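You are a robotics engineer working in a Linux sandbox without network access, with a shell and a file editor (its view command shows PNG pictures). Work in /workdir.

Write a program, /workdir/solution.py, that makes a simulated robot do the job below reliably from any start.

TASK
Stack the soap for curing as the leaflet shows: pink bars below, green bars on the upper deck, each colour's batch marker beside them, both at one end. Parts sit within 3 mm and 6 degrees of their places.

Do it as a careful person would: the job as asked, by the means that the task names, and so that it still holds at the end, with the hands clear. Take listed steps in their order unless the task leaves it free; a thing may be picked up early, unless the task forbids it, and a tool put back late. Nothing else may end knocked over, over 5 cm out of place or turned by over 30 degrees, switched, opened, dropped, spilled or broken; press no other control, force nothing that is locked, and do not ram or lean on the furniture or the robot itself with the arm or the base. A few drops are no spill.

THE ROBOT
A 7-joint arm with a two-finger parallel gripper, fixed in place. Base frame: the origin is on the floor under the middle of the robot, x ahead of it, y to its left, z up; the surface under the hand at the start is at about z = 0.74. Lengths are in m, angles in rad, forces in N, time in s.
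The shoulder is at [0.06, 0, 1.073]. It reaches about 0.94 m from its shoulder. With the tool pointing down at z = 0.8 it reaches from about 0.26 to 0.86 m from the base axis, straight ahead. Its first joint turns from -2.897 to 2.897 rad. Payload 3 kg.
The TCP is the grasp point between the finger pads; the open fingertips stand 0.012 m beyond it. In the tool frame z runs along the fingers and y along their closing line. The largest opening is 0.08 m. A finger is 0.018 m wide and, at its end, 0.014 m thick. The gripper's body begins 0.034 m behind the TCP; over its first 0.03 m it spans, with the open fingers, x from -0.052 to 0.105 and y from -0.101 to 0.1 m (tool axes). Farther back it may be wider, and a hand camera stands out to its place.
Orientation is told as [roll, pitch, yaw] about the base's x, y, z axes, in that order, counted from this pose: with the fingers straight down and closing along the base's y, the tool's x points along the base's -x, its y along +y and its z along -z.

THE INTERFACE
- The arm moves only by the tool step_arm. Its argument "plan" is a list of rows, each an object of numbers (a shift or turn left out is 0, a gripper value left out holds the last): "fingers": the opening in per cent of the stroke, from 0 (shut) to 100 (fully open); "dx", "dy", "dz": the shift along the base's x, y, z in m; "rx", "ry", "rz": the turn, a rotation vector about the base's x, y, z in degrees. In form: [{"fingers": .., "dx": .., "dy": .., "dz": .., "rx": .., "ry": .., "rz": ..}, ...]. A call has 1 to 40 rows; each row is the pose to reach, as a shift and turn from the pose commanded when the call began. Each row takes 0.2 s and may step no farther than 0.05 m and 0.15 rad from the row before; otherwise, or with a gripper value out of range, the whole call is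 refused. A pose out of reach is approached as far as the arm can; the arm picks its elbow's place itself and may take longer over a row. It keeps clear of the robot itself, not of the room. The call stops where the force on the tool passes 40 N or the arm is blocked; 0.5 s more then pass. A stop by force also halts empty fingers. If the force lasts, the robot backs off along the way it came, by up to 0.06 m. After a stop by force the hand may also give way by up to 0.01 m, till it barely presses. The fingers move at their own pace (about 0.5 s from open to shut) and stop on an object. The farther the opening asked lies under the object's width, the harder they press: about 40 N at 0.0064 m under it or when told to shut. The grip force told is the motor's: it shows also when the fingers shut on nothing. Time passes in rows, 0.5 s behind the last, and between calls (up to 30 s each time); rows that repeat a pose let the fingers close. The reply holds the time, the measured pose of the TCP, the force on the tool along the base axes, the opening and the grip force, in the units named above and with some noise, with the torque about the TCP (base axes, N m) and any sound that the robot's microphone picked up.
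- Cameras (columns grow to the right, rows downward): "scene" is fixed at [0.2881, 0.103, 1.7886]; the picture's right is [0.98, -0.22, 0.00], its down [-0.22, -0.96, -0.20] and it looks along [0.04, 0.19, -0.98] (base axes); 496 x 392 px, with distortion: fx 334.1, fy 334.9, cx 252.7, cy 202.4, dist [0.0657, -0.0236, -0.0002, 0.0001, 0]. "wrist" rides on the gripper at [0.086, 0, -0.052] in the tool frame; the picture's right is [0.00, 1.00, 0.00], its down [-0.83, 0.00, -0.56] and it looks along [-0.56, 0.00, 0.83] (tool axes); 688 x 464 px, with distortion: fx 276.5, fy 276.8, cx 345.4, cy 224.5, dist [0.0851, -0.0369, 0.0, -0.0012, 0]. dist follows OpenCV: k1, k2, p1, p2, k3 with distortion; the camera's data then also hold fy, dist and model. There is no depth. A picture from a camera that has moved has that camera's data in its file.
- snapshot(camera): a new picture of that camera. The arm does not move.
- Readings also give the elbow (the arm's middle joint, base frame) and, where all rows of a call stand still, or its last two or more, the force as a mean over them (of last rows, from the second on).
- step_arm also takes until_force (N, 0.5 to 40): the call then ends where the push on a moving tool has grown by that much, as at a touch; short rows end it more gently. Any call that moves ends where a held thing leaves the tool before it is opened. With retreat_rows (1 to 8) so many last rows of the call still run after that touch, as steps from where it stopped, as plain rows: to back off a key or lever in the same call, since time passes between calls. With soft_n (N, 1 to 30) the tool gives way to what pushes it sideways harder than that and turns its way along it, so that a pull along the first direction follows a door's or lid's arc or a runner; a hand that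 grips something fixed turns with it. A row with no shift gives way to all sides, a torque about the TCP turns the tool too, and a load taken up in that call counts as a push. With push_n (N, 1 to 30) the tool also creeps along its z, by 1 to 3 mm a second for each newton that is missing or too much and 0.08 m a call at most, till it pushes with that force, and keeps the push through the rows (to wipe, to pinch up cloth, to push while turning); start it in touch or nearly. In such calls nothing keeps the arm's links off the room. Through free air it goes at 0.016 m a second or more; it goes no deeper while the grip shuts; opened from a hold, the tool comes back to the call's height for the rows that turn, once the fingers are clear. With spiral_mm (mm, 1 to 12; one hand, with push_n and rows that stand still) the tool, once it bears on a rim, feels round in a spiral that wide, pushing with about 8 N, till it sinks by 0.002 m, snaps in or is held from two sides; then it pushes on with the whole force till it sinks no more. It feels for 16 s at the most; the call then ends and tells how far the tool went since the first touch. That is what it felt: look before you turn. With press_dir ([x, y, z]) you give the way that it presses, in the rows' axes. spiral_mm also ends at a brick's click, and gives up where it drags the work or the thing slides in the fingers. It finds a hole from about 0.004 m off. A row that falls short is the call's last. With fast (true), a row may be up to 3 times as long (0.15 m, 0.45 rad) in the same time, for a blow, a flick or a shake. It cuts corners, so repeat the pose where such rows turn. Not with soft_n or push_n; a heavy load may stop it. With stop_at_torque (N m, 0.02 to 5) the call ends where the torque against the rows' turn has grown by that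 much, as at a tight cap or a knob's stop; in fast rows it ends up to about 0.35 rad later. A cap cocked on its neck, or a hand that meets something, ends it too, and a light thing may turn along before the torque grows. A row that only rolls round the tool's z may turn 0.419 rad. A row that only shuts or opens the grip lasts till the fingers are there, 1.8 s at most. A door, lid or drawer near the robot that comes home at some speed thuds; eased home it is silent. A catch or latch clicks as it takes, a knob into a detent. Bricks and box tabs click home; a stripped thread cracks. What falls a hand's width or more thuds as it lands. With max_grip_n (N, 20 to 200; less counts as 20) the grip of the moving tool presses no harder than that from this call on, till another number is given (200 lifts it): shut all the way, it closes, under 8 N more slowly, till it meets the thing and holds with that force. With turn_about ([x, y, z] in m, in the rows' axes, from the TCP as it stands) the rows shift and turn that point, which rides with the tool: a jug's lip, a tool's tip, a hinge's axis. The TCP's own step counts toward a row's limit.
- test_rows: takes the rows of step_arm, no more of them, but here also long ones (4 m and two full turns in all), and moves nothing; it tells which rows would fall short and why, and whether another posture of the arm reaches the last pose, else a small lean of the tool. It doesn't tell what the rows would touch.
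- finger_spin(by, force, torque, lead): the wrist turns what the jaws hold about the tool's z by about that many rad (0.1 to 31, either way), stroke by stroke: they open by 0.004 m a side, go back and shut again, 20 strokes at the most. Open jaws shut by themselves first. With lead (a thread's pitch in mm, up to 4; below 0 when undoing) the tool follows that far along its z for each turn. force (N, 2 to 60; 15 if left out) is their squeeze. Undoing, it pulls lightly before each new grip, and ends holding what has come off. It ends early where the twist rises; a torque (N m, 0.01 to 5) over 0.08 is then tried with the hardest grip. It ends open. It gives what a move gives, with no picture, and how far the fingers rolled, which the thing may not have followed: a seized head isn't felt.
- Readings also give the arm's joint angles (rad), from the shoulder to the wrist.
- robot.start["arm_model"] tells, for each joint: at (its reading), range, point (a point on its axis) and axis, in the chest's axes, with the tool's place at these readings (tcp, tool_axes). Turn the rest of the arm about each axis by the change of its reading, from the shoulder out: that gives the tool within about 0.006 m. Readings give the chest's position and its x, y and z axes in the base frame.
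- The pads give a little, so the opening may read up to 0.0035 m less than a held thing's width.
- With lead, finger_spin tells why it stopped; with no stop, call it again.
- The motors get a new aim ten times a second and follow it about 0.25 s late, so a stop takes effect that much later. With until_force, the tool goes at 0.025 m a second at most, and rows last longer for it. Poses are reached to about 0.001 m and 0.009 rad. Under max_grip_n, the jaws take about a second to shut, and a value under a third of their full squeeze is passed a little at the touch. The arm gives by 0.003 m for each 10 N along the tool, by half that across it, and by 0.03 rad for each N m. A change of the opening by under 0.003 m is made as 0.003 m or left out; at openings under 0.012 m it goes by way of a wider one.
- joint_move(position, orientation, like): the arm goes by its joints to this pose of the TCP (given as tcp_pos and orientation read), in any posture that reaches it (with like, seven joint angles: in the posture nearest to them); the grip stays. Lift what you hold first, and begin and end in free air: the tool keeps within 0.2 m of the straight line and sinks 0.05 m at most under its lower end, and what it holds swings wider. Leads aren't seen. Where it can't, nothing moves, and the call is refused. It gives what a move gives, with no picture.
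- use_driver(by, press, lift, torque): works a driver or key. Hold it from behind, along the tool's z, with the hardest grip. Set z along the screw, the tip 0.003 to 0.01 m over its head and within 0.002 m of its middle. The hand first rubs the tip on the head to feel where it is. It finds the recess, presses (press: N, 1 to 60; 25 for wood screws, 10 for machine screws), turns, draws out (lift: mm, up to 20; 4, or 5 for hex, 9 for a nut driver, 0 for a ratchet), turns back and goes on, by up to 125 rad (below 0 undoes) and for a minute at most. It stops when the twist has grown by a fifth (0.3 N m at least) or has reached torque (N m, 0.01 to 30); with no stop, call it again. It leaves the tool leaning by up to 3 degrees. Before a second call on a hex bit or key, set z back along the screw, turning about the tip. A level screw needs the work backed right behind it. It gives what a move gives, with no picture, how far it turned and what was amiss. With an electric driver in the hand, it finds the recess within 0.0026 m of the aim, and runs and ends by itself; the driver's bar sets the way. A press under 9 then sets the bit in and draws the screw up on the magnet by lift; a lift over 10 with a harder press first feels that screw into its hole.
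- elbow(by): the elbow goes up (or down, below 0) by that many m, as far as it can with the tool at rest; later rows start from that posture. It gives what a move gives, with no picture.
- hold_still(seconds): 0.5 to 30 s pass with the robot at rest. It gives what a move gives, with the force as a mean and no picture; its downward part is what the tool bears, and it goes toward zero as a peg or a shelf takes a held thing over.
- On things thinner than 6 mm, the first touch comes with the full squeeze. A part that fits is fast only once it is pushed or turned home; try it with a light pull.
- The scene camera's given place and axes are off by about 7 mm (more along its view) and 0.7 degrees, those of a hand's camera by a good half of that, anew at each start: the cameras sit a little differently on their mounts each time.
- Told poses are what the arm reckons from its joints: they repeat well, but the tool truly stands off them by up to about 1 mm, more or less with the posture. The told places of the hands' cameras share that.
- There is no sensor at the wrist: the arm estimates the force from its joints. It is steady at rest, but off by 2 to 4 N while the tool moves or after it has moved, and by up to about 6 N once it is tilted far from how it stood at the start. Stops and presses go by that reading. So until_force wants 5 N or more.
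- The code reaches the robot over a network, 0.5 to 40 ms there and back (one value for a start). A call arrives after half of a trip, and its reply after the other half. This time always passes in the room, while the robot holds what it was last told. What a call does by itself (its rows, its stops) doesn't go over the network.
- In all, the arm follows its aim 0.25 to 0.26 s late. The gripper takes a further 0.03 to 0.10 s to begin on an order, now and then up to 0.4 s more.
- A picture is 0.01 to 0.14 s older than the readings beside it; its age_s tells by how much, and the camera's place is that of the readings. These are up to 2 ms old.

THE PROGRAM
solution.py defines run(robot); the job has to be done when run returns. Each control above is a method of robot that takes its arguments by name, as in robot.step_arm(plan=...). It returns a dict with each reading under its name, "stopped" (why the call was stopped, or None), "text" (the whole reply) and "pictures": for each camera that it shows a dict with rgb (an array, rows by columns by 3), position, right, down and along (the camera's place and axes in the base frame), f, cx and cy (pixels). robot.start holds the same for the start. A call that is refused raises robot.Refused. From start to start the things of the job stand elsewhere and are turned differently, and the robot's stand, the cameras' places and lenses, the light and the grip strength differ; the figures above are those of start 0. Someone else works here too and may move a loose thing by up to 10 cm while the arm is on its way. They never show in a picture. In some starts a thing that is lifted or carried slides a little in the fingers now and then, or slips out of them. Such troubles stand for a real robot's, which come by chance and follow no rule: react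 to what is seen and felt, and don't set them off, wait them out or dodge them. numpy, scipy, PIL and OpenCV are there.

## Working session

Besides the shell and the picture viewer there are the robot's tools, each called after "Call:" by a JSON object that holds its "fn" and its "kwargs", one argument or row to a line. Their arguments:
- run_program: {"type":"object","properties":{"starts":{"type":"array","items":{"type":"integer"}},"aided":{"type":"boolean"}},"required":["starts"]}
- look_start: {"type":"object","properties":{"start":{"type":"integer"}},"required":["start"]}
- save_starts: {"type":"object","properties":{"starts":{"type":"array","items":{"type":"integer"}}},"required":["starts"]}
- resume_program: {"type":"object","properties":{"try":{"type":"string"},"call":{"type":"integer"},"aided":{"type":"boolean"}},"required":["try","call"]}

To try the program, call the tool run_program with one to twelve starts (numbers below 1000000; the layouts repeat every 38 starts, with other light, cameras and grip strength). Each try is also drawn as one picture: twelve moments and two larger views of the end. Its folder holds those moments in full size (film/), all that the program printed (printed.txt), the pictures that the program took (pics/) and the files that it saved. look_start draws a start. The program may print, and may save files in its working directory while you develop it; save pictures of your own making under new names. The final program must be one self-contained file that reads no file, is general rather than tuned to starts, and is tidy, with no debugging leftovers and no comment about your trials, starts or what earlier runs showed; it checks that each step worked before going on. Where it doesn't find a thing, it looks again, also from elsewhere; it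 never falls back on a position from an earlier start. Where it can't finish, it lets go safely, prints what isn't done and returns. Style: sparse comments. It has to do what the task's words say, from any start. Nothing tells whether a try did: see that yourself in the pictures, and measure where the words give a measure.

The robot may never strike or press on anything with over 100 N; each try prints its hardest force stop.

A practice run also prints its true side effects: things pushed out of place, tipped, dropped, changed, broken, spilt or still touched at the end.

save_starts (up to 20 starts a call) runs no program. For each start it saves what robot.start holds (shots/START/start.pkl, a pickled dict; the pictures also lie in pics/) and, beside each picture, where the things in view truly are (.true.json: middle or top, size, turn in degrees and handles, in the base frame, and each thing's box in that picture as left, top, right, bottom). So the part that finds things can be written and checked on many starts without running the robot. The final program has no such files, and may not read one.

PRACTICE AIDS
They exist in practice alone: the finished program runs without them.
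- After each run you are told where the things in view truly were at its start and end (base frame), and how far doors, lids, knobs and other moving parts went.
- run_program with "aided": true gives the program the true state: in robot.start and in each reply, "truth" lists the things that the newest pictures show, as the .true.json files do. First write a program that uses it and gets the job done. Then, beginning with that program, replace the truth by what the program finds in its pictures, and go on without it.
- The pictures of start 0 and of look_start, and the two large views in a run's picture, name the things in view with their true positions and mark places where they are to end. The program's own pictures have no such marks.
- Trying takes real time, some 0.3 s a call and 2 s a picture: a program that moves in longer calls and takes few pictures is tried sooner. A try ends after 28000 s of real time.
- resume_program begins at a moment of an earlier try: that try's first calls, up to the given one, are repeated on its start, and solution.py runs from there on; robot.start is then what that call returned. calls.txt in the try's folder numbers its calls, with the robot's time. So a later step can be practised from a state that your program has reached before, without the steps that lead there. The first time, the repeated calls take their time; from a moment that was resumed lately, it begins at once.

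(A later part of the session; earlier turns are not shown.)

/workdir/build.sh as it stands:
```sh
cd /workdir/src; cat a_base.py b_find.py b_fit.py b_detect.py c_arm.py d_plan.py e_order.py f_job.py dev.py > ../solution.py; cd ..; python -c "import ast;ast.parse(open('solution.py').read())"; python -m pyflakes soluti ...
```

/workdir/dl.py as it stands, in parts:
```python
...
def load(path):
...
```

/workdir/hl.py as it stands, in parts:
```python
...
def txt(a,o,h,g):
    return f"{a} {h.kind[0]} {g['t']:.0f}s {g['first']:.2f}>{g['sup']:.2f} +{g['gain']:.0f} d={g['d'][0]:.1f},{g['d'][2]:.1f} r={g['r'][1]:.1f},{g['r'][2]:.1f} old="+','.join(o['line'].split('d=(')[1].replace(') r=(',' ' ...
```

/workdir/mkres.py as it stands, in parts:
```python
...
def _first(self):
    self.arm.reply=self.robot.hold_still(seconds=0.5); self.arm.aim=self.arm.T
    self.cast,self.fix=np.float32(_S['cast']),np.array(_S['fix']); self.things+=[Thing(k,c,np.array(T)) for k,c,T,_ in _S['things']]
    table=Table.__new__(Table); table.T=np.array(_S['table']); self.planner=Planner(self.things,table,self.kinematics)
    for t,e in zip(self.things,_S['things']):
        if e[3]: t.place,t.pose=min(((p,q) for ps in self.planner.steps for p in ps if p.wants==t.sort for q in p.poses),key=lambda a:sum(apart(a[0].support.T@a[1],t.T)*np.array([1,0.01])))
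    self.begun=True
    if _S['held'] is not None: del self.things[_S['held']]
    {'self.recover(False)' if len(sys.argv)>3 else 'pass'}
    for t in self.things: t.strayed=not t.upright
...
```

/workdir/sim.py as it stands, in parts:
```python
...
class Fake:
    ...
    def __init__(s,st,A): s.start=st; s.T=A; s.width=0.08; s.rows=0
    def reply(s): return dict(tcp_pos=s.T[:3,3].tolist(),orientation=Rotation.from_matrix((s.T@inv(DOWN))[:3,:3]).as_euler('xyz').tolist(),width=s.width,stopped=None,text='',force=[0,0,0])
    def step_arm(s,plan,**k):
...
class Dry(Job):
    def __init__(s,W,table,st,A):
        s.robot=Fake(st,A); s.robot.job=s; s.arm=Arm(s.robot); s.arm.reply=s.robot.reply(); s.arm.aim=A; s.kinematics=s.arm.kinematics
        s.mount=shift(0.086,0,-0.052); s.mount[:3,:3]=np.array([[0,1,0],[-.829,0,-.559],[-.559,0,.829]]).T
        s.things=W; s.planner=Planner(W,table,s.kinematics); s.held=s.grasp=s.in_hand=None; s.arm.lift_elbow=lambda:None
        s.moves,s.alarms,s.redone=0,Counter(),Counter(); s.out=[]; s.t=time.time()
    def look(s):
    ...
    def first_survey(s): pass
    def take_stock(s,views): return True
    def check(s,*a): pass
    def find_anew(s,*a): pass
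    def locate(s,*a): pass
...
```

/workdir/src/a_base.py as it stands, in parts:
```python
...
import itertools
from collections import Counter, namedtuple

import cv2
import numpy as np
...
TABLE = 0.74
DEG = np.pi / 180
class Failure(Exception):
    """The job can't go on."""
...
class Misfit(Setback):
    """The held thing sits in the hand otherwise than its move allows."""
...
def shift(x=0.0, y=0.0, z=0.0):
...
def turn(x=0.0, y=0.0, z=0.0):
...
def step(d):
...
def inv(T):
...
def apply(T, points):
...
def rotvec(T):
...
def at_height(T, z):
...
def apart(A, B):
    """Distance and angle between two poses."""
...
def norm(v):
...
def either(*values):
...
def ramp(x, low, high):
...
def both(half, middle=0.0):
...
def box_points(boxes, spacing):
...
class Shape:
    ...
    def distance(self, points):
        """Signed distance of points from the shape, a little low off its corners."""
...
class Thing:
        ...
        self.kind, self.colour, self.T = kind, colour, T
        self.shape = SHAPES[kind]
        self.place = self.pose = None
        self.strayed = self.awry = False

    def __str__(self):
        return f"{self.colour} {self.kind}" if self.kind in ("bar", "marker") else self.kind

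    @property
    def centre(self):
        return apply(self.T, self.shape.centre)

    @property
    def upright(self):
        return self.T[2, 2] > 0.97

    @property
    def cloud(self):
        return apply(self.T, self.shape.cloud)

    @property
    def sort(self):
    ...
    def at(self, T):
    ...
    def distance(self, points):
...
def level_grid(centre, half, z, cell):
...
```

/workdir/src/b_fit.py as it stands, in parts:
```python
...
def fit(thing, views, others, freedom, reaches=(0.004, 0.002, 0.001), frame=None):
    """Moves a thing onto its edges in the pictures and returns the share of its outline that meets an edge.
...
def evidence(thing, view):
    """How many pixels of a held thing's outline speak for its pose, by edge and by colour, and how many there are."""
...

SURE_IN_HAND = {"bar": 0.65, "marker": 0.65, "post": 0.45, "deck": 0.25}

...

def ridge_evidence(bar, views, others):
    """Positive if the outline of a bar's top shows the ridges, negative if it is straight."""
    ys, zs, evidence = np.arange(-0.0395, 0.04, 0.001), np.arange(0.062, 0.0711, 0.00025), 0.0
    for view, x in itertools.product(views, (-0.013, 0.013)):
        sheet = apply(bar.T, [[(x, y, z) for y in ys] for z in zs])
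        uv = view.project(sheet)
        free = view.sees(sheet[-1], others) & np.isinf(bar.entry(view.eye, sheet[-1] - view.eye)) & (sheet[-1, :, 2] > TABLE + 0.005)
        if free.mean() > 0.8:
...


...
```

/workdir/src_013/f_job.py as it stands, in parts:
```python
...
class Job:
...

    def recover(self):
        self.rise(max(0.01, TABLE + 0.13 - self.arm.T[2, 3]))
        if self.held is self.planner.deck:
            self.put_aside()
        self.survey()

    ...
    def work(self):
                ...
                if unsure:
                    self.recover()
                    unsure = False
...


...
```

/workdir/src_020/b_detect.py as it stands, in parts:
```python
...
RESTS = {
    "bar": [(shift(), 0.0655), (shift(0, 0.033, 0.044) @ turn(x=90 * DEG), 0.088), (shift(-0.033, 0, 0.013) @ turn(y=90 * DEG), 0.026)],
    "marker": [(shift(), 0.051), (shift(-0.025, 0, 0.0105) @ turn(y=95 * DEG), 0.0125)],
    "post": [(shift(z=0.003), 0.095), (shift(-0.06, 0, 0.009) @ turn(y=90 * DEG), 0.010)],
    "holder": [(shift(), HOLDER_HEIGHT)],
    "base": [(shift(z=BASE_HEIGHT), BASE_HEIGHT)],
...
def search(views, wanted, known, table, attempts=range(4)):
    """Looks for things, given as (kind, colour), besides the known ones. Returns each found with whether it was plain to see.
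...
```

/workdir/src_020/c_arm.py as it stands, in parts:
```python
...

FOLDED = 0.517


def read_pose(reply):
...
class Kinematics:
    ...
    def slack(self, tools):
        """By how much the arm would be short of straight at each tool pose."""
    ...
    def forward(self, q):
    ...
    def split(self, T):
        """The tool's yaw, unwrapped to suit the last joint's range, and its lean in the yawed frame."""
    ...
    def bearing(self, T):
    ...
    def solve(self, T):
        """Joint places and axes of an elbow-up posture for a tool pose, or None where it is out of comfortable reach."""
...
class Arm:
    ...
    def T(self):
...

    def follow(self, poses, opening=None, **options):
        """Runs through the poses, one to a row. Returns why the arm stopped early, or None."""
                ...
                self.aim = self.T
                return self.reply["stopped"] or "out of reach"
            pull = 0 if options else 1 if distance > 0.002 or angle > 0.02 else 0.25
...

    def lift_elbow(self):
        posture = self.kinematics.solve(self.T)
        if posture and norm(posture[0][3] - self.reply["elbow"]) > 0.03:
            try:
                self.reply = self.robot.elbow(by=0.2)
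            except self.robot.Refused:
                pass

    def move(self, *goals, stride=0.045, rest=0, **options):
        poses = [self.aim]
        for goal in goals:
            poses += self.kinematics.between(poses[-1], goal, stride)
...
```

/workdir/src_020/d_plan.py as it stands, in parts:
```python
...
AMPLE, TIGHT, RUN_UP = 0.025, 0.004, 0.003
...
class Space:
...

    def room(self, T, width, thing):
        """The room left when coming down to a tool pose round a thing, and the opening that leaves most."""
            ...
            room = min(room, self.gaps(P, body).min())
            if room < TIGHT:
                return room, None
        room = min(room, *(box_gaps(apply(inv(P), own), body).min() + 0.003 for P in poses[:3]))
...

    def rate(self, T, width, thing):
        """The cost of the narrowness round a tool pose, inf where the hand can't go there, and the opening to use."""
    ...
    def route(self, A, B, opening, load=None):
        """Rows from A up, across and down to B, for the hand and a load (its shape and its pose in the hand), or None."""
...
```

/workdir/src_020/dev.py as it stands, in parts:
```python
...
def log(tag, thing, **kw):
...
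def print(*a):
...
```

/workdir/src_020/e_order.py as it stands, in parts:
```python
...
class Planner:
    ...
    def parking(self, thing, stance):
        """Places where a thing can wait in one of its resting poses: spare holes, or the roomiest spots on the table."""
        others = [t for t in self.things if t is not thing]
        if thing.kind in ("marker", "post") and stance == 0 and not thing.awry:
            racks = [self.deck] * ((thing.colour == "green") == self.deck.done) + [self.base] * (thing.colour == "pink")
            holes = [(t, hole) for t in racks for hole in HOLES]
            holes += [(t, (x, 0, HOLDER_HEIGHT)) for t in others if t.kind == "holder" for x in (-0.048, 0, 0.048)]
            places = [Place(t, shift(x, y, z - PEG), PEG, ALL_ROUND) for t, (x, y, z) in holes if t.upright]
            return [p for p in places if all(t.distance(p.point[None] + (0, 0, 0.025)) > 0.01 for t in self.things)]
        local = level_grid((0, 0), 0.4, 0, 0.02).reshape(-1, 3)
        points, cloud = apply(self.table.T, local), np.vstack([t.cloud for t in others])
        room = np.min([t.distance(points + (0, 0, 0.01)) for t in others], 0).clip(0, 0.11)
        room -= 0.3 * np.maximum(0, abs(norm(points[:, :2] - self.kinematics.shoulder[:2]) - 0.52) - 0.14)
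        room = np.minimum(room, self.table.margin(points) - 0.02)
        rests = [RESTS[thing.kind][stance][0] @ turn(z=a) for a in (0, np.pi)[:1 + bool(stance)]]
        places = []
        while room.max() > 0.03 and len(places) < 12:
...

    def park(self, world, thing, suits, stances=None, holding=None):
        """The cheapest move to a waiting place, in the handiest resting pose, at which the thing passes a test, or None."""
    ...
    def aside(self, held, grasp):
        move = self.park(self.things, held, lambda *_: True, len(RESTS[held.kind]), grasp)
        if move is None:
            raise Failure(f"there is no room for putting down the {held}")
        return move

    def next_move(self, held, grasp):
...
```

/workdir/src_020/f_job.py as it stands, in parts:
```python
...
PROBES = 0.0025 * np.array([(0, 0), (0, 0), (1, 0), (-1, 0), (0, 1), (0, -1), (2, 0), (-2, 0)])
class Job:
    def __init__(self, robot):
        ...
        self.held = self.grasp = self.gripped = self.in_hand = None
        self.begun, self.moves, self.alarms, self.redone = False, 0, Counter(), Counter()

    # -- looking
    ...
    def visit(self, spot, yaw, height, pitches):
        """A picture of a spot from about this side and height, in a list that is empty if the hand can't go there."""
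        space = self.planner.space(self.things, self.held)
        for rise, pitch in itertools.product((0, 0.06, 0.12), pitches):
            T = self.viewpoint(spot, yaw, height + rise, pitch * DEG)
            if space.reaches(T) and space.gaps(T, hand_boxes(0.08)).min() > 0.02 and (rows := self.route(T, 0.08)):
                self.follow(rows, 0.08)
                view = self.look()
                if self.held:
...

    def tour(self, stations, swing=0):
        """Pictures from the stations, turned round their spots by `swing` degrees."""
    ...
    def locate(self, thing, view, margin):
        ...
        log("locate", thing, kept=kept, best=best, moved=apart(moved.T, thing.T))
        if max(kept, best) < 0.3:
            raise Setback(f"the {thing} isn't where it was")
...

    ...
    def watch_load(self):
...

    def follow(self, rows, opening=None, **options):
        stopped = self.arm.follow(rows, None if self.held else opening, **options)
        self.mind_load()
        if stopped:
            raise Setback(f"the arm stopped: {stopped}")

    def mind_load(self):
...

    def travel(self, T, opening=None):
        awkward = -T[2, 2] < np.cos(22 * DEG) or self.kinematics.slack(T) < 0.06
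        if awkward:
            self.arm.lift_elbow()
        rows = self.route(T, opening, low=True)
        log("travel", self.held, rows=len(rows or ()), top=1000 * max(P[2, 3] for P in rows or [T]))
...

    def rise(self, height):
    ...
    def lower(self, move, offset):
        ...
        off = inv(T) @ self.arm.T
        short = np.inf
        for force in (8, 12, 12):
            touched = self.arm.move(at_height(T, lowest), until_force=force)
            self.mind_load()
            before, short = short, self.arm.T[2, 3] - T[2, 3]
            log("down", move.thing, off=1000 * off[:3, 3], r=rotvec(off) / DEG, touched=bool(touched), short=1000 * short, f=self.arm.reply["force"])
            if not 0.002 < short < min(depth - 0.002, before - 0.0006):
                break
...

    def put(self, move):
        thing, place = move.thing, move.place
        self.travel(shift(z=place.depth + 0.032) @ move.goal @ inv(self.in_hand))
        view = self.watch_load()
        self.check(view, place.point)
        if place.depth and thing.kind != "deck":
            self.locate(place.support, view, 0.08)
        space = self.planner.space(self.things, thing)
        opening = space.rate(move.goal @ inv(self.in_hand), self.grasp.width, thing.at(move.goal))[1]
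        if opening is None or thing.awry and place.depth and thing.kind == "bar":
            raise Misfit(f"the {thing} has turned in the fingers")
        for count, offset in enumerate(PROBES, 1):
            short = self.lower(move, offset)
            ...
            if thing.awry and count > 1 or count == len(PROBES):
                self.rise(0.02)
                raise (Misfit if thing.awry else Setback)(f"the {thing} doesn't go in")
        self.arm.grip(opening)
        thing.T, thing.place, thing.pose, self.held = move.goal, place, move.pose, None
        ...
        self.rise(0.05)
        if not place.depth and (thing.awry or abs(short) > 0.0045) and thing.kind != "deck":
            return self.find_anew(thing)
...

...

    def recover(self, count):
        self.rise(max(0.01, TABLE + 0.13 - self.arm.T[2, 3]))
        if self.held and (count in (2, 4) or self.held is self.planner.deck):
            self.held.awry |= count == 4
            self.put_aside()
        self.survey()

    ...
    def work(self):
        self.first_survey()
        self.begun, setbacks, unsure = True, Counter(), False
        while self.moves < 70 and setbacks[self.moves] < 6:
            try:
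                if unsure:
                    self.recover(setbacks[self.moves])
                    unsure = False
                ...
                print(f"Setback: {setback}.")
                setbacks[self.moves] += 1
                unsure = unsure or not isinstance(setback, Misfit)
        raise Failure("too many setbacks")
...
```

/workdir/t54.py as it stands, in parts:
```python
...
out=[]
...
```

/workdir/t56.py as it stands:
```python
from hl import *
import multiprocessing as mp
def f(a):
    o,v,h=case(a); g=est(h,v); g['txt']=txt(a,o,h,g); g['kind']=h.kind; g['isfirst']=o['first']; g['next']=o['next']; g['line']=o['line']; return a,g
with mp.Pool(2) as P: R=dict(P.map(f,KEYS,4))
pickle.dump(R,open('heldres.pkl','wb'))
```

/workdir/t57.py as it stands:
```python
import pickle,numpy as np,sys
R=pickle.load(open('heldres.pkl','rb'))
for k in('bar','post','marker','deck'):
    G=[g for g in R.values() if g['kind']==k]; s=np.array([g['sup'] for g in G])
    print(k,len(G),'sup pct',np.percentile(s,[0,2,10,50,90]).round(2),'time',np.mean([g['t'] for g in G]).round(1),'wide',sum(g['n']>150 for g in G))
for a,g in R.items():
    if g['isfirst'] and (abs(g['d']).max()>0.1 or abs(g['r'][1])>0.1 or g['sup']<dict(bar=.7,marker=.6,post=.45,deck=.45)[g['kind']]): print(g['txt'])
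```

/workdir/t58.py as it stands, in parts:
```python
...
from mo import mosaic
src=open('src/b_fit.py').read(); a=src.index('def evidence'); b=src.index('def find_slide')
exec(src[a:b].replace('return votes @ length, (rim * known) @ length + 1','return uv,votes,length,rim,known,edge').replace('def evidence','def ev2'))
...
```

View /workdir/v/a.png

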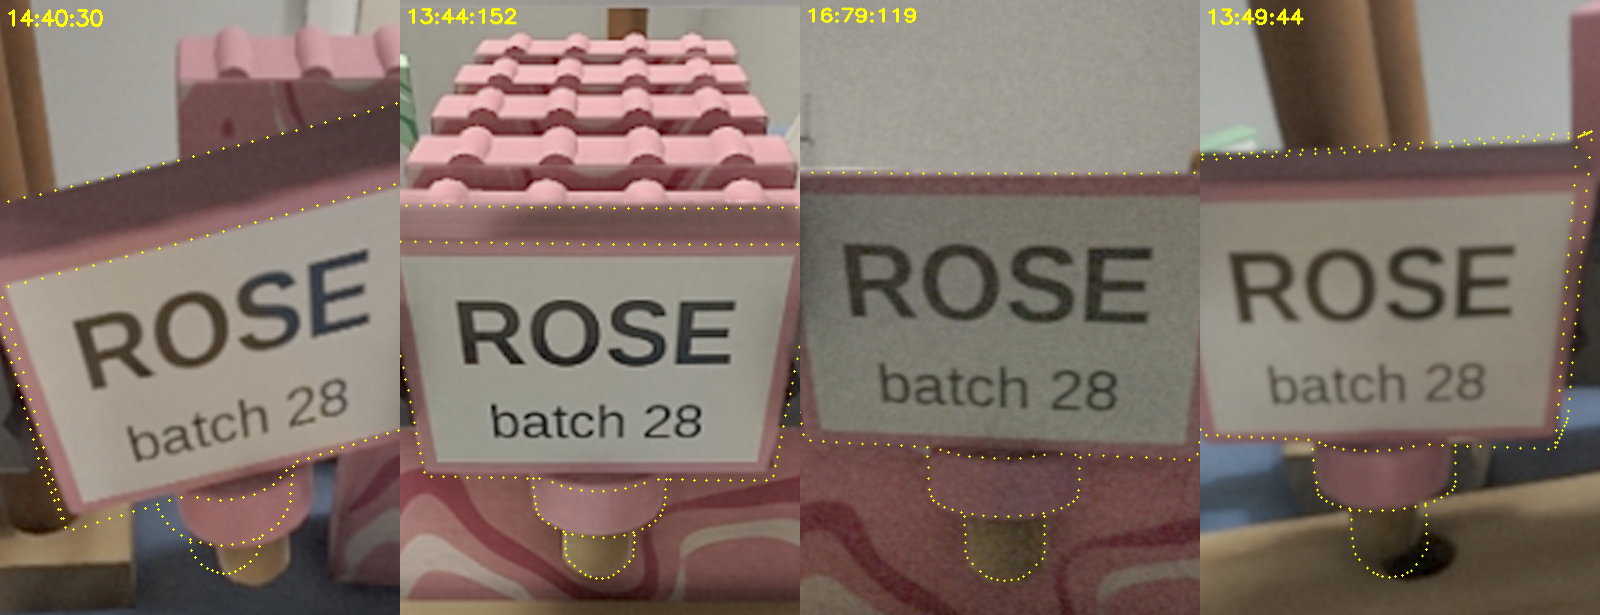

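```bash
cd /workdir; export OMP_NUM_THREADS=1 OPENBLAS_NUM_THREADS=1; python - <<'E'
p='src/b_fit.py'; s=open(p).read()
a=s.index('SURE_IN_HAND = '); b=s.index('def ridge_evidence')
s=s[:a]+'''# The evidence per pixel of outline from which a pose in the hand is believed, and from which the search ends.
BELIEF = {"bar": (0.65, 0.8), "marker": (0.5, 0.8), "post": (0.45, 0.6), "deck": (0.25, 0.4)}


def find_slide(thing, view):
    """The pose to which a thing has slid and turned from where it was gripped, and whether the picture bears that out."""
    down = -view.tool[2, :3]
    frame = view.tool @ turn(y=np.arctan2(down[0], down[2]))
    pads = apply(view.tool, box_points([(both(0.009), (y, y), (-0.007, 0.012)) for y in both(view.opening / 2)], 0.003))
    dangling, marker = thing.kind == "post" and view.opening < 0.013, thing.kind == "marker"
    rolling = dangling or marker and view.opening > 0.044
    loose = np.array([0.003, 0.0007, 0.01, 0.05 if rolling else 0.005, 0.06, 0.05 if marker else 0.003])
    stiff, free = loose * (0.1, 1, 1, 0.1, 0.1, 1), loose * (2, 1, 1, 1, 2.5, 1)
    fair, plain = BELIEF[thing.kind]

    def attempt(offset, freedom=loose):
        trial = thing.at(frame @ step(offset) @ inv(frame) @ thing.T)
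        fit(trial, [view], [], freedom, (0.006, 0.003, 0.002, 0.001) if freedom is free else (0.004, 0.002, 0.001), frame)
        change = inv(frame) @ trial.T @ inv(thing.T) @ frame
        d = np.r_[change[:3, 3], rotvec(change)]
        votes, length = evidence(trial, view)
        oddness = 3000 * abs(d[0] - d[2] * d[4] / 2) + 20 * ramp(abs(d[4]), 0, 2 * DEG) + 40 * abs(d[4])
        oddness *= 3 if thing.kind == "post" and not dangling else 1
        oddness += 8 * (d[2] > 0.0022) + 3000 * max(0, -d[2] - 0.002) + 250 * marker * norm(d[3::2])
        oddness += 1e5 * max(0, abs(trial.distance(pads).min() + 0.001) - 0.0015)
        return votes - oddness, votes / length, d

    slides, rng = np.arange(0, 0.046, 0.003), np.random.default_rng(0)
    scatter = np.array([0.012, 0, 0.012, 0.1 * rolling, 0.25, 0.1 * marker])
    tries = [attempt((0, 0, z, 0, 0, 0), stiff) for z in slides]
    first = tries[0]
    tries += [attempt((z * a / 2, 0, z, 0, a, 0)) for z in slides[::2] for a in np.array(either(*range(3, 50, 7))) * DEG]
    for scale, count, freedom in ((1.3, 40, free), (1, 20, free), (0.5, 15, loose), (0.25, 15, loose)):
        tries.sort(key=lambda t: -t[0])
        if tries[0][1] > plain and not dangling:
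            break
        tries += [attempt(t[2] + rng.normal(0, scale * scatter), freedom) for t in tries[:6] for _ in range(count)]
    score, support, d = max(tries, key=lambda t: t[0])
    if abs(d[0]) < 0.004 and norm(d[3:5]) < 3.5 * DEG and not dangling:
        # Changes too small to tell are left out.
        d = attempt(d * (0, 0, 1, 0, 0, 1), stiff)[2]
        d *= abs(d) > (np.inf, np.inf, 0.0022, np.inf, np.inf, DEG)
    log("load", thing, first=first[1], sup=support, gain=score - first[0], d=1000 * d[:3], r=d[3:] / DEG, n=len(tries))
    return frame @ step(d) @ inv(frame) @ thing.T, support > fair


'''+s[b:]
open(p,'w').write(s)
s=open('hl.py').read().replace("r={g['r'][1]:.1f},{g['r'][2]:.1f}","r={g['r'][0]:.1f},{g['r'][1]:.1f},{g['r'][2]:.1f} w={1000*o['e'][1]['width']:.1f}"); open('hl.py','w').write(s)
E
python t54.py 020 | tail -1; python t63.py 14:40:30 13:44:152 16:79:119 13:49:44;  python t63.py 20:130:127 20:130:134 20:130:139 20:130:143
```

```text
14:40:30 m 4s 0.04>0.82 +419 d=0.1,-0.3 r=9.1,1.7,-6.8 w=46.5 old=-0.1,3.3,-0.2 10.73 10.13 9.83
13:44:152 m 7s 0.62>0.62 +0 d=-0.0,-0.0 r=0.0,-0.0,0.0 w=43.4 old=-1.1,-0.1,-0.3 -0.40
16:79:119 m 7s 0.51>0.55 +6 d=0.0,0.0 r=0.0,0.0,3.9 w=44.2 old=-0.1,0.2,0.3 0.10
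13:49:44 m 7s 0.16>0.75 +246 d=-1.1,-1.0 r=-5.5,10.2,14.1 w=43.7 old=-0.1,1.3,-0.0 11.78 12.18
20:130:127 m 3s 0.44>0.80 +68 d=-13.9,1.1 r=0.4,21.4,-0.5 w=11.1 old=-6.9,2.4,-3.7 14.15 12.07
20:130:134 m 5s 0.37>0.80 +63 d=-17.6,4.8 r=-0.1,26.8,-1.1 w=11.1 old=-6.8,8.7,-31.2 7.47 7.37 12.67
20:130:139 m 4s 0.49>0.81 +64 d=-9.1,6.0 r=-0.2,19.8,-0.3 w=11.1 old=-7.7,5.1,21.2 12.67 15.60
20:130:143 m 7s 0.45>0.80 +67 d=-12.4,-3.2 r=0.5,23.1,-0.5 w=11.1 old=-0.0,-0.0,-0.0 15.60 12.96
```

```bash
cd /workdir; export OMP_NUM_THREADS=1 OPENBLAS_NUM_THREADS=1; nohup python t56.py > t56.out 2>&1 &
sleep 8; cat carries.py | head -60; cat dl.py
```

```text
# record every carry of the dry runs
from sim import *
def pack(j):
    P=j.planner; flat=[p for s in P.steps for p in s]
    return [(t.kind,t.colour,t.T.copy(),flat.index(t.place) if t.place in flat else None,t.pose) for t in j.things]
def rebuild(n,state):
    W0,table,st,A=get(n); W=[Thing(k,c,T.copy()) for k,c,T,_,_ in state]
    A=shift(*apply(table.T,(0,-0.1,0.33)))@turn(z=heading(table.T)+np.pi/2)@DOWN
    j=Dry(W,table,st,A); flat=[p for s in j.planner.steps for p in s]
    for t,s in zip(W,state):
        if s[3] is not None: t.place,t.pose=flat[s[3]],s[4]
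    return j
if __name__=='__main__':
    out=[]
    _t=Job.travel
    def travel(s,T,opening=None):
        if s.held: out.append((n,pack(s),s.things.index(s.held),s.in_hand.copy(),[s.arm.aim]+s.route(T,None,True)))
        _t(s,T,opening)
    Dry.travel=travel
    for n in map(int,sys.argv[2:]): print(n,dry(*get(n))[1],flush=True)
    pickle.dump(out,open(sys.argv[1],'wb'))
# dev helpers: load logs
import pickle, cv2, numpy as np, json, glob, os
def dec(p):
    p=dict(p); 
    if p['rgb'].ndim<3 or p['rgb'].shape[-1]!=3: p['rgb']=cv2.imdecode(p['rgb'],1)
    return p
def load(path):
    L=pickle.load(open(path+'/log.pkl','rb')); out=[]; last=None
    for i,(name,kw,r) in enumerate(L):
        if 'tcp_pos' in r: last=r
        for k,p in r.get('pictures',{}).items():
            out.append((i,k,dec(p),last))
    return L,out
def truth(n):
    out={}
    for f in sorted(glob.glob(f'shots/{n}/pics/*.true.json')):
        for t in json.load(open(f))['things']: out[tuple(t['centre'])]=t
    return list(out.values())
def code(*names):
    g={'log':lambda *a,**k:None}
    for n in names: exec(compile(open(f'/workdir/src/{n}.py').read(),f'src/{n}.py','exec'),g)
    return g
```

```bash
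cd /workdir; python - <<'E'
import glob,re,collections
C=collections.defaultdict(list)
for f in sorted(glob.glob('runs/01[3-9]*/log.txt')+glob.glob('runs/02*/log.txt')):
    seq=None
    for l in open(f):
        if ' grip ' in l and 'width' in l: seq=[]; C[re.search('grip (pink |green )?(\w+)',l).group(2)].append((f[5:-8],seq))
        if ' down ' in l and seq is not None: seq.append(float(l.split('short=')[1].split()[0]))
for k,v in C.items():
    v=[(f,s) for f,s in v if s]; bad=[(f,s) for f,s in v if s[0]>2]
    print(k,len(v),len(bad),[(f.replace('_start',':'),[round(x) for x in s[:5]]) for f,s in bad])
E
```

```text
<stdin>:6: SyntaxWarning: invalid escape sequence '\w'
Traceback (most recent call last):
  File "<stdin>", line 7, in <module>
IndexError: list index out of range
```

```bash
cd /workdir; python - <<'E'
import glob,re,collections
C=collections.defaultdict(list)
for f in sorted(glob.glob('runs/01[3-9]*/log.txt')+glob.glob('runs/02*/log.txt')):
    seq=None
    for l in open(f):
        if ' grip ' in l and 'width' in l: seq=[]; C[re.search(r'grip (pink |green )?(\w+)',l).group(2)].append((f[5:-8],seq))
        if ' down ' in l and 'short=' in l and seq is not None: seq.append(float(l.split('short=')[1].split()[0]))
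for k,v in C.items():
    v=[(f,s) for f,s in v if s]; bad=[(f,s) for f,s in v if s[0]>2]
    print(k,len(v),len(bad),[(f.replace('_start',':'),[round(x) for x in s[:5]]) for f,s in bad])
E
```

```text
marker 72 13 [('013:42', [11, 0]), ('013:44', [11, 11, 10, 10, 10]), ('013:49', [12, 12, 12, 12, 12]), ('014:40', [11, 10, 10, -2]), ('014:47', [13, 0]), ('014:53', [12, 0]), ('016:77', [11, 11, 0]), ('016:77', [13, 0]), ('016:82', [9, 9, 9, 8, 8]), ('016:86', [13, 12, 12, 11, -1]), ('020:117', [7, -5]), ('020:130', [14, 12, 7, 7, 13]), ('020:86', [14, 12, 13, 13, 13])]
bar 380 15 [('013:44', [8, 0]), ('013:53', [7, 0]), ('013:57', [3, 3, 3]), ('013:57', [3]), ('014:40', [7, 0]), ('014:43', [2, 2, 2]), ('014:46', [3, 3, 3]), ('014:46', [2, 2, 2]), ('014:53', [2]), ('014:53', [2, 2, 2]), ('014:54', [3, 3, 3]), ('014:54', [3, 3, 3]), ('014:57', [2, 2]), ('014:57', [3, 3, 3]), ('020:124', [8, 0])]
post 125 8 [('013:44', [13, 13, 13, 13, 13]), ('014:43', [12, 0]), ('014:47', [13, 0]), ('014:49', [13, 0]), ('014:49', [12, 0]), ('014:54', [13, 11, 0]), ('014:54', [13, 13, 13, 13, 13]), ('016:86', [5, 4, 3])]
deck 27 6 [('013:44', [13, 13, 0]), ('014:43', [13, 13, 0]), ('014:49', [13, 12, 6, 5, 5]), ('014:49', [13, 13, 6, 0]), ('014:54', [13, 13, 13, 13, 13]), ('020:119', [7, 7, 7, 7, 0])]
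```

```bash
cd /workdir; python - <<'E'
import glob,re,collections,numpy as np
C=collections.defaultdict(list)
for f in sorted(glob.glob('runs/01[4-9]*/log.txt')+glob.glob('runs/02*/log.txt')):
    for l in open(f):
        m=re.search(r'^\[(\d+)\] put (pink |green )?(\w+) sup=(\S+) d=\((.*)\) r=\((.*)\)',l)
        if m: C[m.group(3)].append((f[5:-8].replace('_start',':')+':'+m.group(1),float(m.group(4)),np.linalg.norm(np.array(m.group(5).split(),float)),float(m.group(6).split()[2])))
for k,v in C.items():
    a=np.array([x[1:] for x in v]); print(k,len(v),'sup',np.percentile(a[:,0],[0,2,10,50]),'d',np.percentile(a[:,1],[50,90,98,100]).round(1),'r',np.percentile(abs(a[:,2]),[50,90,98,100]).round(1))
    print([(x[0],x[1],round(float(x[2]),1),x[3]) for x in v if x[1]<dict(bar=.45,marker=.65,post=.65,deck=.5)[k] or x[2]>2.6 or abs(x[3])>3 and k!='post'])
E
```

```text
marker 60 sup [0.03   0.5554 0.649  0.79  ] d [0.7 1.3 1.7 1.8] r [ 0.4  3.   8.3 10.1]
[('014:43:33', 0.78, 1.1, 4.5), ('016:76:173', 0.59, 1.0, 0.2), ('016:77:193', 0.62, 0.9, -6.8), ('016:79:124', 0.94, 0.5, -8.6), ('016:80:185', 0.55, 1.1, -0.2), ('016:82:171', 0.03, 0.6, -0.3), ('020:114:159', 0.64, 1.0, 0.3), ('020:119:33', 0.86, 0.5, 10.1), ('020:130:281', 0.58, 0.5, -0.2), ('020:82:149', 0.76, 0.8, 5.0), ('020:86:204', 0.77, 0.6, -5.0)]
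bar 300 sup [0.36 0.61 0.71 0.84] d [0.9 1.5 2.1 3.7] r [0.2 0.4 0.6 1. ]
[('014:43:288', 0.81, 2.8, -0.1), ('014:54:390', 0.8, 3.7, 0.4), ('016:76:401', 0.36, 1.1, -0.0), ('016:80:317', 0.75, 2.7, 0.0)]
post 103 sup [0.17   0.6504 0.73   0.84  ] d [0.6 1.4 3.1 5.9] r [0.8 2.4 4.  4.9]
[('014:43:176', 0.91, 2.6, -0.5), ('014:47:277', 0.72, 2.7, 0.3), ('014:49:179', 0.84, 2.9, -0.4), ('014:49:196', 0.84, 3.1, -0.1), ('014:54:191', 0.78, 2.7, 0.2), ('014:54:272', 0.77, 5.9, -1.2), ('016:86:140', 0.17, 3.6, -0.1), ('020:117:192', 0.28, 0.0, -0.5)]
deck 22 sup [0.32   0.3956 0.564  0.63  ] d [0.6 2.3 3.1 3.4] r [0.1 0.2 0.3 0.4]
[('014:43:196', 0.67, 3.4, -0.0), ('014:49:284', 0.6, 2.7, 0.2), ('014:54:308', 0.32, 1.6, 0.1)]
```

```bash
cd /workdir; export OMP_NUM_THREADS=1 OPENBLAS_NUM_THREADS=1; python - <<'E'
def edit(p,*pairs):
    s=open(p).read()
    for a,b in zip(pairs[::2],pairs[1::2]):
        assert s.count(a)==1,(p,a,s.count(a)); s=s.replace(a,b)
    open(p,'w').write(s)
open('ed.py','w').write('''def edit(p,*pairs):
    p='/workdir/src/'+p+'.py'; s=open(p).read()
    for a,b in zip(pairs[::2],pairs[1::2]):
        assert s.count(a)==1,(p,a,s.count(a)); s=s.replace(a,b)
    open(p,'w').write(s)
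''')
from ed import edit
edit('c_arm','''    def lift_elbow(self):
        posture = self.kinematics.solve(self.T)
        if posture and norm(posture[0][3] - self.reply["elbow"]) > 0.03:
            try:
                self.reply = self.robot.elbow(by=0.2)
            except self.robot.Refused:
                pass
''','''    def lift_elbow(self):
        posture = self.kinematics.solve(self.T)
        if posture and norm(posture[0][3] - self.reply["elbow"]) > 0.03:
            with suppress(self.robot.Refused):
                self.reply = self.robot.elbow(by=0.2)

    def take_posture(self, joints):
        with suppress(self.robot.Refused):
            self.reply = self.robot.joint_move(position=self.reply["tcp_pos"], orientation=self.reply["orientation"], like=joints.tolist())
        self.aim = self.T
''','''    def follow(self, poses''','''    @property
    def wound(self):
        return abs(self.reply["joint angles"][2]) > 1.3

    def follow(self, poses''','''return self.reply["stopped"] or "out of reach"''','''return self.reply["stopped"] or OUT_OF_REACH''','''FOLDED = 0.517
''','''FOLDED = 0.517
OUT_OF_REACH = "out of reach"
''')
edit('a_base','''from collections import Counter, namedtuple
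''','''from collections import Counter, namedtuple
from contextlib import suppress
''')
edit('d_plan','''    def room(self, T, width, thing):''','''    def room(self, T, width, thing, least=TIGHT):''','''            if room < TIGHT:
                return room, None''','''            if room < least:
                return room, None''')
edit('e_order','''        local = level_grid((0, 0), 0.4, 0, 0.02).reshape(-1, 3)
        points, cloud = apply(self.table.T, local), np.vstack([t.cloud for t in others])
''','''        return self.spots(thing, [RESTS[thing.kind][stance][0] @ turn(z=a) for a in (0, np.pi)[:1 + bool(stance)]])

    def spots(self, thing, rests):
        others, local = [t for t in self.things if t is not thing], level_grid((0, 0), 0.4, 0, 0.02).reshape(-1, 3)
        points, cloud = apply(self.table.T, local), np.vstack([t.cloud for t in others])
''','''        rests = [RESTS[thing.kind][stance][0] @ turn(z=a) for a in (0, np.pi)[:1 + bool(stance)]]
        places = []''','''        places = []''','''        others = [t for t in self.things if t is not thing]
        if thing.kind in ("marker", "post") and stance == 0''','''        if thing.kind in ("marker", "post") and stance == 0''','''for t in others if t.kind == "holder"''','''for t in self.things if t.kind == "holder"''',
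'''        move = self.park(self.things, held, lambda *_: True, len(RESTS[held.kind]), grasp)
        if move is None:
            raise Failure(f"there is no room for putting down the {held}")
        return move
''','''        """A move that puts the held thing down: in a resting pose, or else as it hangs and from as low as the hand can go."""
        if move := self.park(self.things, held, lambda *_: True, len(RESTS[held.kind]), grasp):
            return move
        hanging, held.awry = shift(*-held.centre[:2], -held.cloud[:, 2].min()) @ held.T, True
        for z in (0, 0.01, 0.02, 0.035):
            if move := self.space(self.things, held).move(held, self.spots(held, [shift(z=z) @ hanging]), holding=grasp):
                return move
        raise Failure(f"there is no room for putting down the {held}")
''')
edit('f_job','''        self.begun, self.moves, self.alarms, self.redone = False, 0, Counter(), Counter()
''','''        self.begun, self.moves = False, 0
        self.setbacks, self.alarms, self.redone = Counter(), Counter(), Counter()
''','''        space = self.planner.space(self.things, self.held)
        for rise, pitch in''','''        self.keep_posture()
        space = self.planner.space(self.things, self.held)
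        for rise, pitch in''','''                self.follow(rows, 0.08)
                view = self.look()''','''                self.follow(rows, 0.08, OUT_OF_REACH)
                view = self.look()''','''    def follow(self, rows, opening=None, **options):
        stopped = self.arm.follow(rows, None if self.held else opening, **options)
        self.mind_load()
        if stopped:
''','''    def follow(self, rows, opening=None, harmless=None):
        stopped = self.arm.follow(rows, None if self.held else opening)
        self.mind_load()
        if stopped not in (None, harmless):
''','''    def travel(self, T, opening=None):
        awkward = -T[2, 2] < np.cos(22 * DEG) or self.kinematics.slack(T) < 0.06
        if awkward:
            self.arm.lift_elbow()
''','''    def keep_posture(self):
        """Keeps the elbow up. An upper arm that has wound round is unwound while it stands upright."""
        self.arm.lift_elbow()
        if self.arm.wound and not self.held:
            joints = np.array([self.kinematics.bearing(self.planner.table.T), 0, 0, 1.9, 0, 1.24, 0])
            rows = self.route(self.kinematics.forward(joints)[0], 0.08)
            log("unwind", None, rows=len(rows or ()), q=self.arm.reply["joint angles"])
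            if rows and not self.arm.follow(rows):
                self.arm.take_posture(joints)
                log("unwound", None, q=self.arm.reply["joint angles"])

    def travel(self, T, opening=None):
        self.keep_posture()
''','''        if awkward:
            self.arm.lift_elbow()
''','''        self.arm.lift_elbow()
''','''        short = np.inf
        for force in (8, 12, 12):
            touched = self.arm.move(at_height(T, lowest), until_force=force)
''','''        # A touch at speed would swivel a marker in the fingers.
        short, stride = np.inf, 0.0015 if move.thing.kind == "marker" else 0.0025 if move.thing.awry else 0.045
        for force in (8, 12, 12):
            touched = self.arm.move(at_height(T, lowest), stride=stride, until_force=force)
''','''min(depth - 0.002, before - 0.0006)''','''min(depth - 0.001, before - 0.0006)''',
'''        thing, place = move.thing, move.place
        self.travel(shift(z=place.depth + 0.032) @ move.goal @ inv(self.in_hand))
        view = self.watch_load()
        self.check(view, place.point)
        if place.depth and thing.kind != "deck":
            self.locate(place.support, view, 0.08)
        space = self.planner.space(self.things, thing)
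        opening = space.rate(move.goal @ inv(self.in_hand), self.grasp.width, thing.at(move.goal))[1]
        if opening is None or thing.awry and place.depth and thing.kind == "bar":
            raise Misfit(f"the {thing} has turned in the fingers")
''','''        thing, place, planned = move.thing, move.place, self.in_hand
        self.travel(shift(z=place.depth + 0.032) @ move.goal @ inv(planned))
        view = None if thing.awry else self.watch_load()
        space = self.planner.space(self.things, thing)
        opening = space.room(move.goal @ inv(self.in_hand), self.grasp.width, thing.at(move.goal), 0.001)[1]
        if opening is None or apart(planned, self.in_hand)[1] > 12 * DEG or thing.awry and place.depth and thing.kind == "bar":
            raise Misfit(f"the {thing} has turned in the fingers")
        if not thing.awry:
            self.check(view, place.point)
            if place.depth and thing.kind != "deck":
                self.locate(place.support, view, 0.08)
''','''                self.rise(0.02)
                raise (Misfit''','''                self.rise(0.02)
                thing.awry |= self.setbacks[self.moves] > 0
                raise (Misfit''','''    def recover(self, count):
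        self.rise(max(0.01, TABLE + 0.13 - self.arm.T[2, 3]))
        if self.held and (count in (2, 4) or self.held is self.planner.deck):
            self.held.awry |= count == 4
''','''    def recover(self):
        self.rise(max(0.01, TABLE + 0.13 - self.arm.T[2, 3]))
        if self.held and (self.setbacks[self.moves] > 1 or self.held.awry or self.held is self.planner.deck):
            self.held.awry |= self.setbacks[self.moves] > 3
''','''        self.begun, setbacks, unsure = True, Counter(), False
        while self.moves < 70 and setbacks[self.moves] < 6:''','''        self.begun, unsure = True, False
        while self.moves < 70 and self.setbacks[self.moves] < 7:''','''self.recover(setbacks[self.moves])''','''self.recover()''','''                setbacks[self.moves] += 1
                unsure = unsure or not isinstance(setback, Misfit)''','''                self.setbacks[self.moves] += 1
                unsure = unsure or not isinstance(setback, Misfit) or self.setbacks[self.moves] > 3''',
'''        if max(kept, best) < 0.3:''','''        if max(kept, best) < (0.42 if thing.kind in ("marker", "post") else 0.3):''',
'''        if not place.depth and (thing.awry or abs(short) > 0.0045) and thing.kind != "deck":''','''        if not place.depth and thing.kind != "deck" and (thing.awry or abs(short) > 0.0045 or thing.kind != "bar"):''')
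E
sed -i 's/self.recover(False)/self.recover()/' mkres.py
python - <<'E'
s=open('/workdir/sim.py').read()
s=s.replace("s.moves,s.alarms,s.redone=0,Counter(),Counter();","s.moves,s.alarms,s.redone,s.setbacks=0,Counter(),Counter(),Counter();")
s=s.replace("stopped=None,text='',force=[0,0,0])","stopped=None,text='',force=[0,0,0],**{'joint angles':[0]*7})")
s=s.replace("    def take_stock(s,views): return True","    def tour(s,*a): return []\n    def take_stock(s,views): return True")
s=s.replace("    def find_anew(s,*a): pass","    def find_anew(s,t): t.place=None; t.awry=False")
open('/workdir/sim.py','w').write(s)
E
sh build.sh; cat t56.out; ls -la heldres.pkl
```

```text
-rw-r--r-- 1 agent agent 423252 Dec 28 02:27 heldres.pkl
```

```bash
cd /workdir; export OMP_NUM_THREADS=1 OPENBLAS_NUM_THREADS=1; python - <<'E'
from ed import edit
edit('f_job','''        space = self.planner.space(self.things, thing)
        opening = space.room(move.goal @ inv(self.in_hand), self.grasp.width, thing.at(move.goal), 0.001)[1]
        if opening is None or apart(planned, self.in_hand)[1] > 12 * DEG or thing.awry and place.depth and thing.kind == "bar":
            raise Misfit(f"the {thing} has turned in the fingers")
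        if not thing.awry:''','''        if not thing.awry:''','''        for count, offset in enumerate(PROBES, 1):
''','''        space = self.planner.space(self.things, thing)
        for count, offset in enumerate(PROBES, 1):
            opening = space.room(move.goal @ inv(self.in_hand), self.grasp.width, thing.at(move.goal), 0.001)[1]
            if opening is None or apart(planned, self.in_hand)[1] > 12 * DEG or thing.awry and place.depth and thing.kind == "bar":
                raise Misfit(f"the {thing} has turned in the fingers")
''')
E
sleep 420; cat t56.out; ls -la heldres.pkl
```

```text
-rw-r--r-- 1 agent agent 423252 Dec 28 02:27 heldres.pkl
```

```bash
cd /workdir; while pgrep -f t56.py >/dev/null; do sleep 5; done; cat t56.out; python t57.py | cut -c1-130 | head -50
```

```text
bar 388 sup pct [0.52 0.8  0.89 1.01 1.12] time 1.3 wide 18
post 160 sup pct [0.49 0.6  0.67 0.79 0.87] time 1.3 wide 13
marker 159 sup pct [0.42 0.55 0.66 0.82 0.99] time 3.1 wide 78
deck 49 sup pct [0.37 0.39 0.42 0.5  0.66] time 5.6 wide 13
13:44:130 m 1s 0.55>0.97 +134 d=4.7,1.9 r=-0.0,-7.8,0.0 w=11.5 old=4.5,3.4,0.9 10.95 10.55 10.25
13:49:29 m 6s 0.23>0.74 +190 d=0.1,-0.1 r=-5.2,-2.0,12.9 w=43.8 old=-0.1,1.1,-0.2 12.28 11.98
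13:54:51 b 1s -0.28>1.00 +780 d=-0.0,18.1 r=-0.0,-0.0,0.0 w=25.4 old=-0.7,18.7,-2.6 1.96
13:57:153 p 1s 0.20>0.76 +244 d=0.0,21.1 r=0.0,0.0,0.0 w=16.6 old=0.0,20.6,0.0 0.09
13:57:190 m 1s 0.53>0.96 +160 d=-0.0,8.6 r=-0.0,-0.0,0.0 w=11.2 old=-0.6,9.0,-0.6 0.11
14:40:30 m 3s 0.04>0.82 +419 d=0.1,-0.3 r=9.1,1.7,-6.8 w=46.5 old=-0.1,3.3,-0.2 10.73 10.13 9.83
14:43:183 d 15s 0.30>0.37 +177 d=0.0,-0.0 r=0.0,-0.0,0.0 w=15.9 old=0.4,-0.2,-0.1 13.00 12.90
14:47:58 b 1s -0.13>1.04 +804 d=-0.0,22.3 r=-0.0,-0.0,0.0 w=25.7 old=0.4,20.9,-0.7 1.00
14:49:270 d 17s 0.33>0.39 +147 d=-0.0,0.0 r=-0.0,-0.0,-0.0 w=15.8 old=0.0,0.6,2.5 13.00 13.00
14:53:185 d 3s -0.27>0.51 +2293 d=0.0,5.8 r=-0.0,-0.0,0.0 w=15.5 old=0.7,5.4,-0.1 0.91
14:57:135 b 8s 0.43>0.70 +243 d=-0.0,0.0 r=0.0,-0.0,-0.0 w=25.9 old=1.3,-1.0,-0.2 0.21
14:57:188 b 4s 0.23>1.05 +378 d=23.0,-6.4 r=-0.0,3.1,-0.0 w=25.6 old=-0.3,1.4,0.1 
16:76:152 m 1s 0.87>0.93 +17 d=-0.0,4.5 r=0.0,0.0,0.0 w=43.3 old=-1.0,1.2,1.7 -0.04
16:79:119 m 6s 0.51>0.55 +6 d=0.0,0.0 r=0.0,0.0,3.9 w=44.2 old=-0.1,0.2,0.3 0.10
16:79:241 d 2s 0.36>0.44 +165 d=0.0,-0.0 r=-0.0,-0.0,0.0 w=15.8 old=-0.1,-0.3,-0.7 0.10
16:80:167 d 14s 0.39>0.42 +75 d=0.0,0.0 r=0.0,0.0,-0.0 w=15.8 old=1.3,0.4,0.4 -0.00
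16:82:102 p 5s 0.61>0.89 +408 d=-0.1,25.3 r=-0.0,0.4,0.0 w=9.0 old=0.1,25.2,0.0 0.14
16:82:133 m 1s 0.80>0.93 +45 d=2.2,-2.0 r=0.0,4.9,0.2 w=11.5 old=1.6,-1.2,0.4 9.24 8.94 8.54
16:86:29 m 1s 0.53>0.85 +44 d=-4.4,1.7 r=-0.0,-7.3,-0.1 w=11.5 old=-0.2,3.3,-0.4 12.98 11.69
16:86:132 p 5s -0.08>0.83 +571 d=14.8,30.1 r=4.7,10.8,-0.7 w=8.7 old=-0.0,38.3,-0.0 5.13 3.83 2.53
16:86:203 p 1s 0.16>0.69 +204 d=-0.0,21.1 r=-0.0,-0.0,-0.0 w=16.8 old=-0.4,38.8,-0.0 -17.11
16:88:129 b 1s -0.40>1.11 +909 d=0.0,24.9 r=-0.0,0.0,-0.0 w=25.8 old=1.8,24.5,-0.4 -1.08
20:82:131 m 1s 0.61>0.98 +142 d=3.5,0.3 r=0.0,4.1,0.4 w=11.5 old=3.5,0.3,4.1 -0.58
20:86:29 m 1s 0.51>0.83 +50 d=-2.4,5.9 r=0.2,-12.3,1.4 w=11.5 old=-0.7,2.9,-7.1 14.48 11.65
20:86:185 d 3s 0.44>0.44 +0 d=0.0,0.0 r=0.0,0.0,0.0 w=15.7 old=0.0,0.0,0.0 0.30
20:86:308 b 6s -0.21>0.57 +456 d=23.5,31.5 r=0.1,80.3,-0.1 w=25.8 old=24.3,30.9,79.3 
20:114:153 m 1s 0.92>0.95 +12 d=-0.0,4.5 r=-0.0,-0.0,0.0 w=43.3 old=-0.0,4.5,-0.0 -4.09
20:117:221 m 1s 0.30>0.96 +247 d=0.0,5.4 r=0.0,0.0,5.5 w=43.5 old=0.0,5.4,0.0 6.90 -5.00
20:117:286 p 5s 0.43>0.79 +391 d=0.5,29.4 r=-0.1,-0.0,0.0 w=9.0 old=0.0,29.7,0.0 -3.67
20:117:299 d 3s 0.40>0.41 +23 d=-0.0,-0.0 r=-0.0,-0.0,0.0 w=15.8 old=0.0,-0.0,-0.0 -0.10
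20:119:77 b 8s 0.69>0.69 +1 d=-0.0,-0.0 r=-0.0,0.0,0.0 w=25.8 old=-0.0,-0.0,0.0 0.00
20:123:145 m 1s 0.58>0.84 +35 d=-3.0,2.6 r=0.0,-4.4,0.8 w=11.5 old=-2.9,2.6,-4.5 0.16
20:123:169 p 5s 0.31>0.74 +428 d=0.4,25.3 r=-0.2,0.2,0.0 w=9.2 old=-0.1,25.8,1.2 -0.23
20:123:205 d 2s 0.38>0.43 +135 d=-0.0,-0.0 r=0.0,-0.0,-0.0 w=15.9 old=-0.0,-0.0,-0.0 0.20
20:124:29 m 1s 0.64>0.98 +77 d=-2.6,7.7 r=0.1,-18.3,0.6 w=11.3 old=-3.7,7.9,-18.5 -0.83
20:130:127 m 3s 0.44>0.80 +68 d=-13.9,1.1 r=0.4,21.4,-0.5 w=11.1 old=-6.9,2.4,-3.7 14.15 12.07
```

```bash
cd /workdir; export OMP_NUM_THREADS=1 OPENBLAS_NUM_THREADS=1; cat > t66.py <<'E'
import pickle,re,glob,numpy as np,sys
R=pickle.load(open('heldres.pkl','rb'))
for a,g in R.items():
    if g['kind']!='marker' or not g['isfirst']: continue
    run,st,c=a.split(':'); L=open(f'runs/0{run}_start{st}/log.txt').read().split('\n')
    k=next(i for i,l in enumerate(L) if l.startswith(f'[{c}] load')); gr=[l for l in L[:k] if ' grip ' in l][-1]
    put=next((l for l in L[k:] if ' put ' in l or 'Setback' in l),'')
    if ' put ' not in put: continue
    r=float(put.split('r=(')[1].rstrip(')').split()[2]); old=float(g['line'].split('r=(')[1].split(')')[0].split()[2]); w=float(gr.split('width=')[1].split()[0])
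    if abs(r)>1.5 or abs(g['r'][2])>0.5: print(a,'w',w,'lean',gr.split('lean=')[1],'est',np.round(g['r'],1),'old',old,'put',r,'sup %.2f>%.2f'%(g['first'],g['sup']),'n',g['n'])
E
python t66.py
```

```text
Traceback (most recent call last):
  File "/workdir/t66.py", line 10, in <module>
    if abs(r)>1.5 or abs(g['r'][2])>0.5: print(a,'w',w,'lean',gr.split('lean=')[1],'est',np.round(g['r'],1),'old',old,'put',r,'sup %.2f>%.2f'%(g['first'],g['sup']),'n',g['n'])
                                                              ~~~~~~~~~~~~~~~~~^^^
IndexError: list index out of range
```

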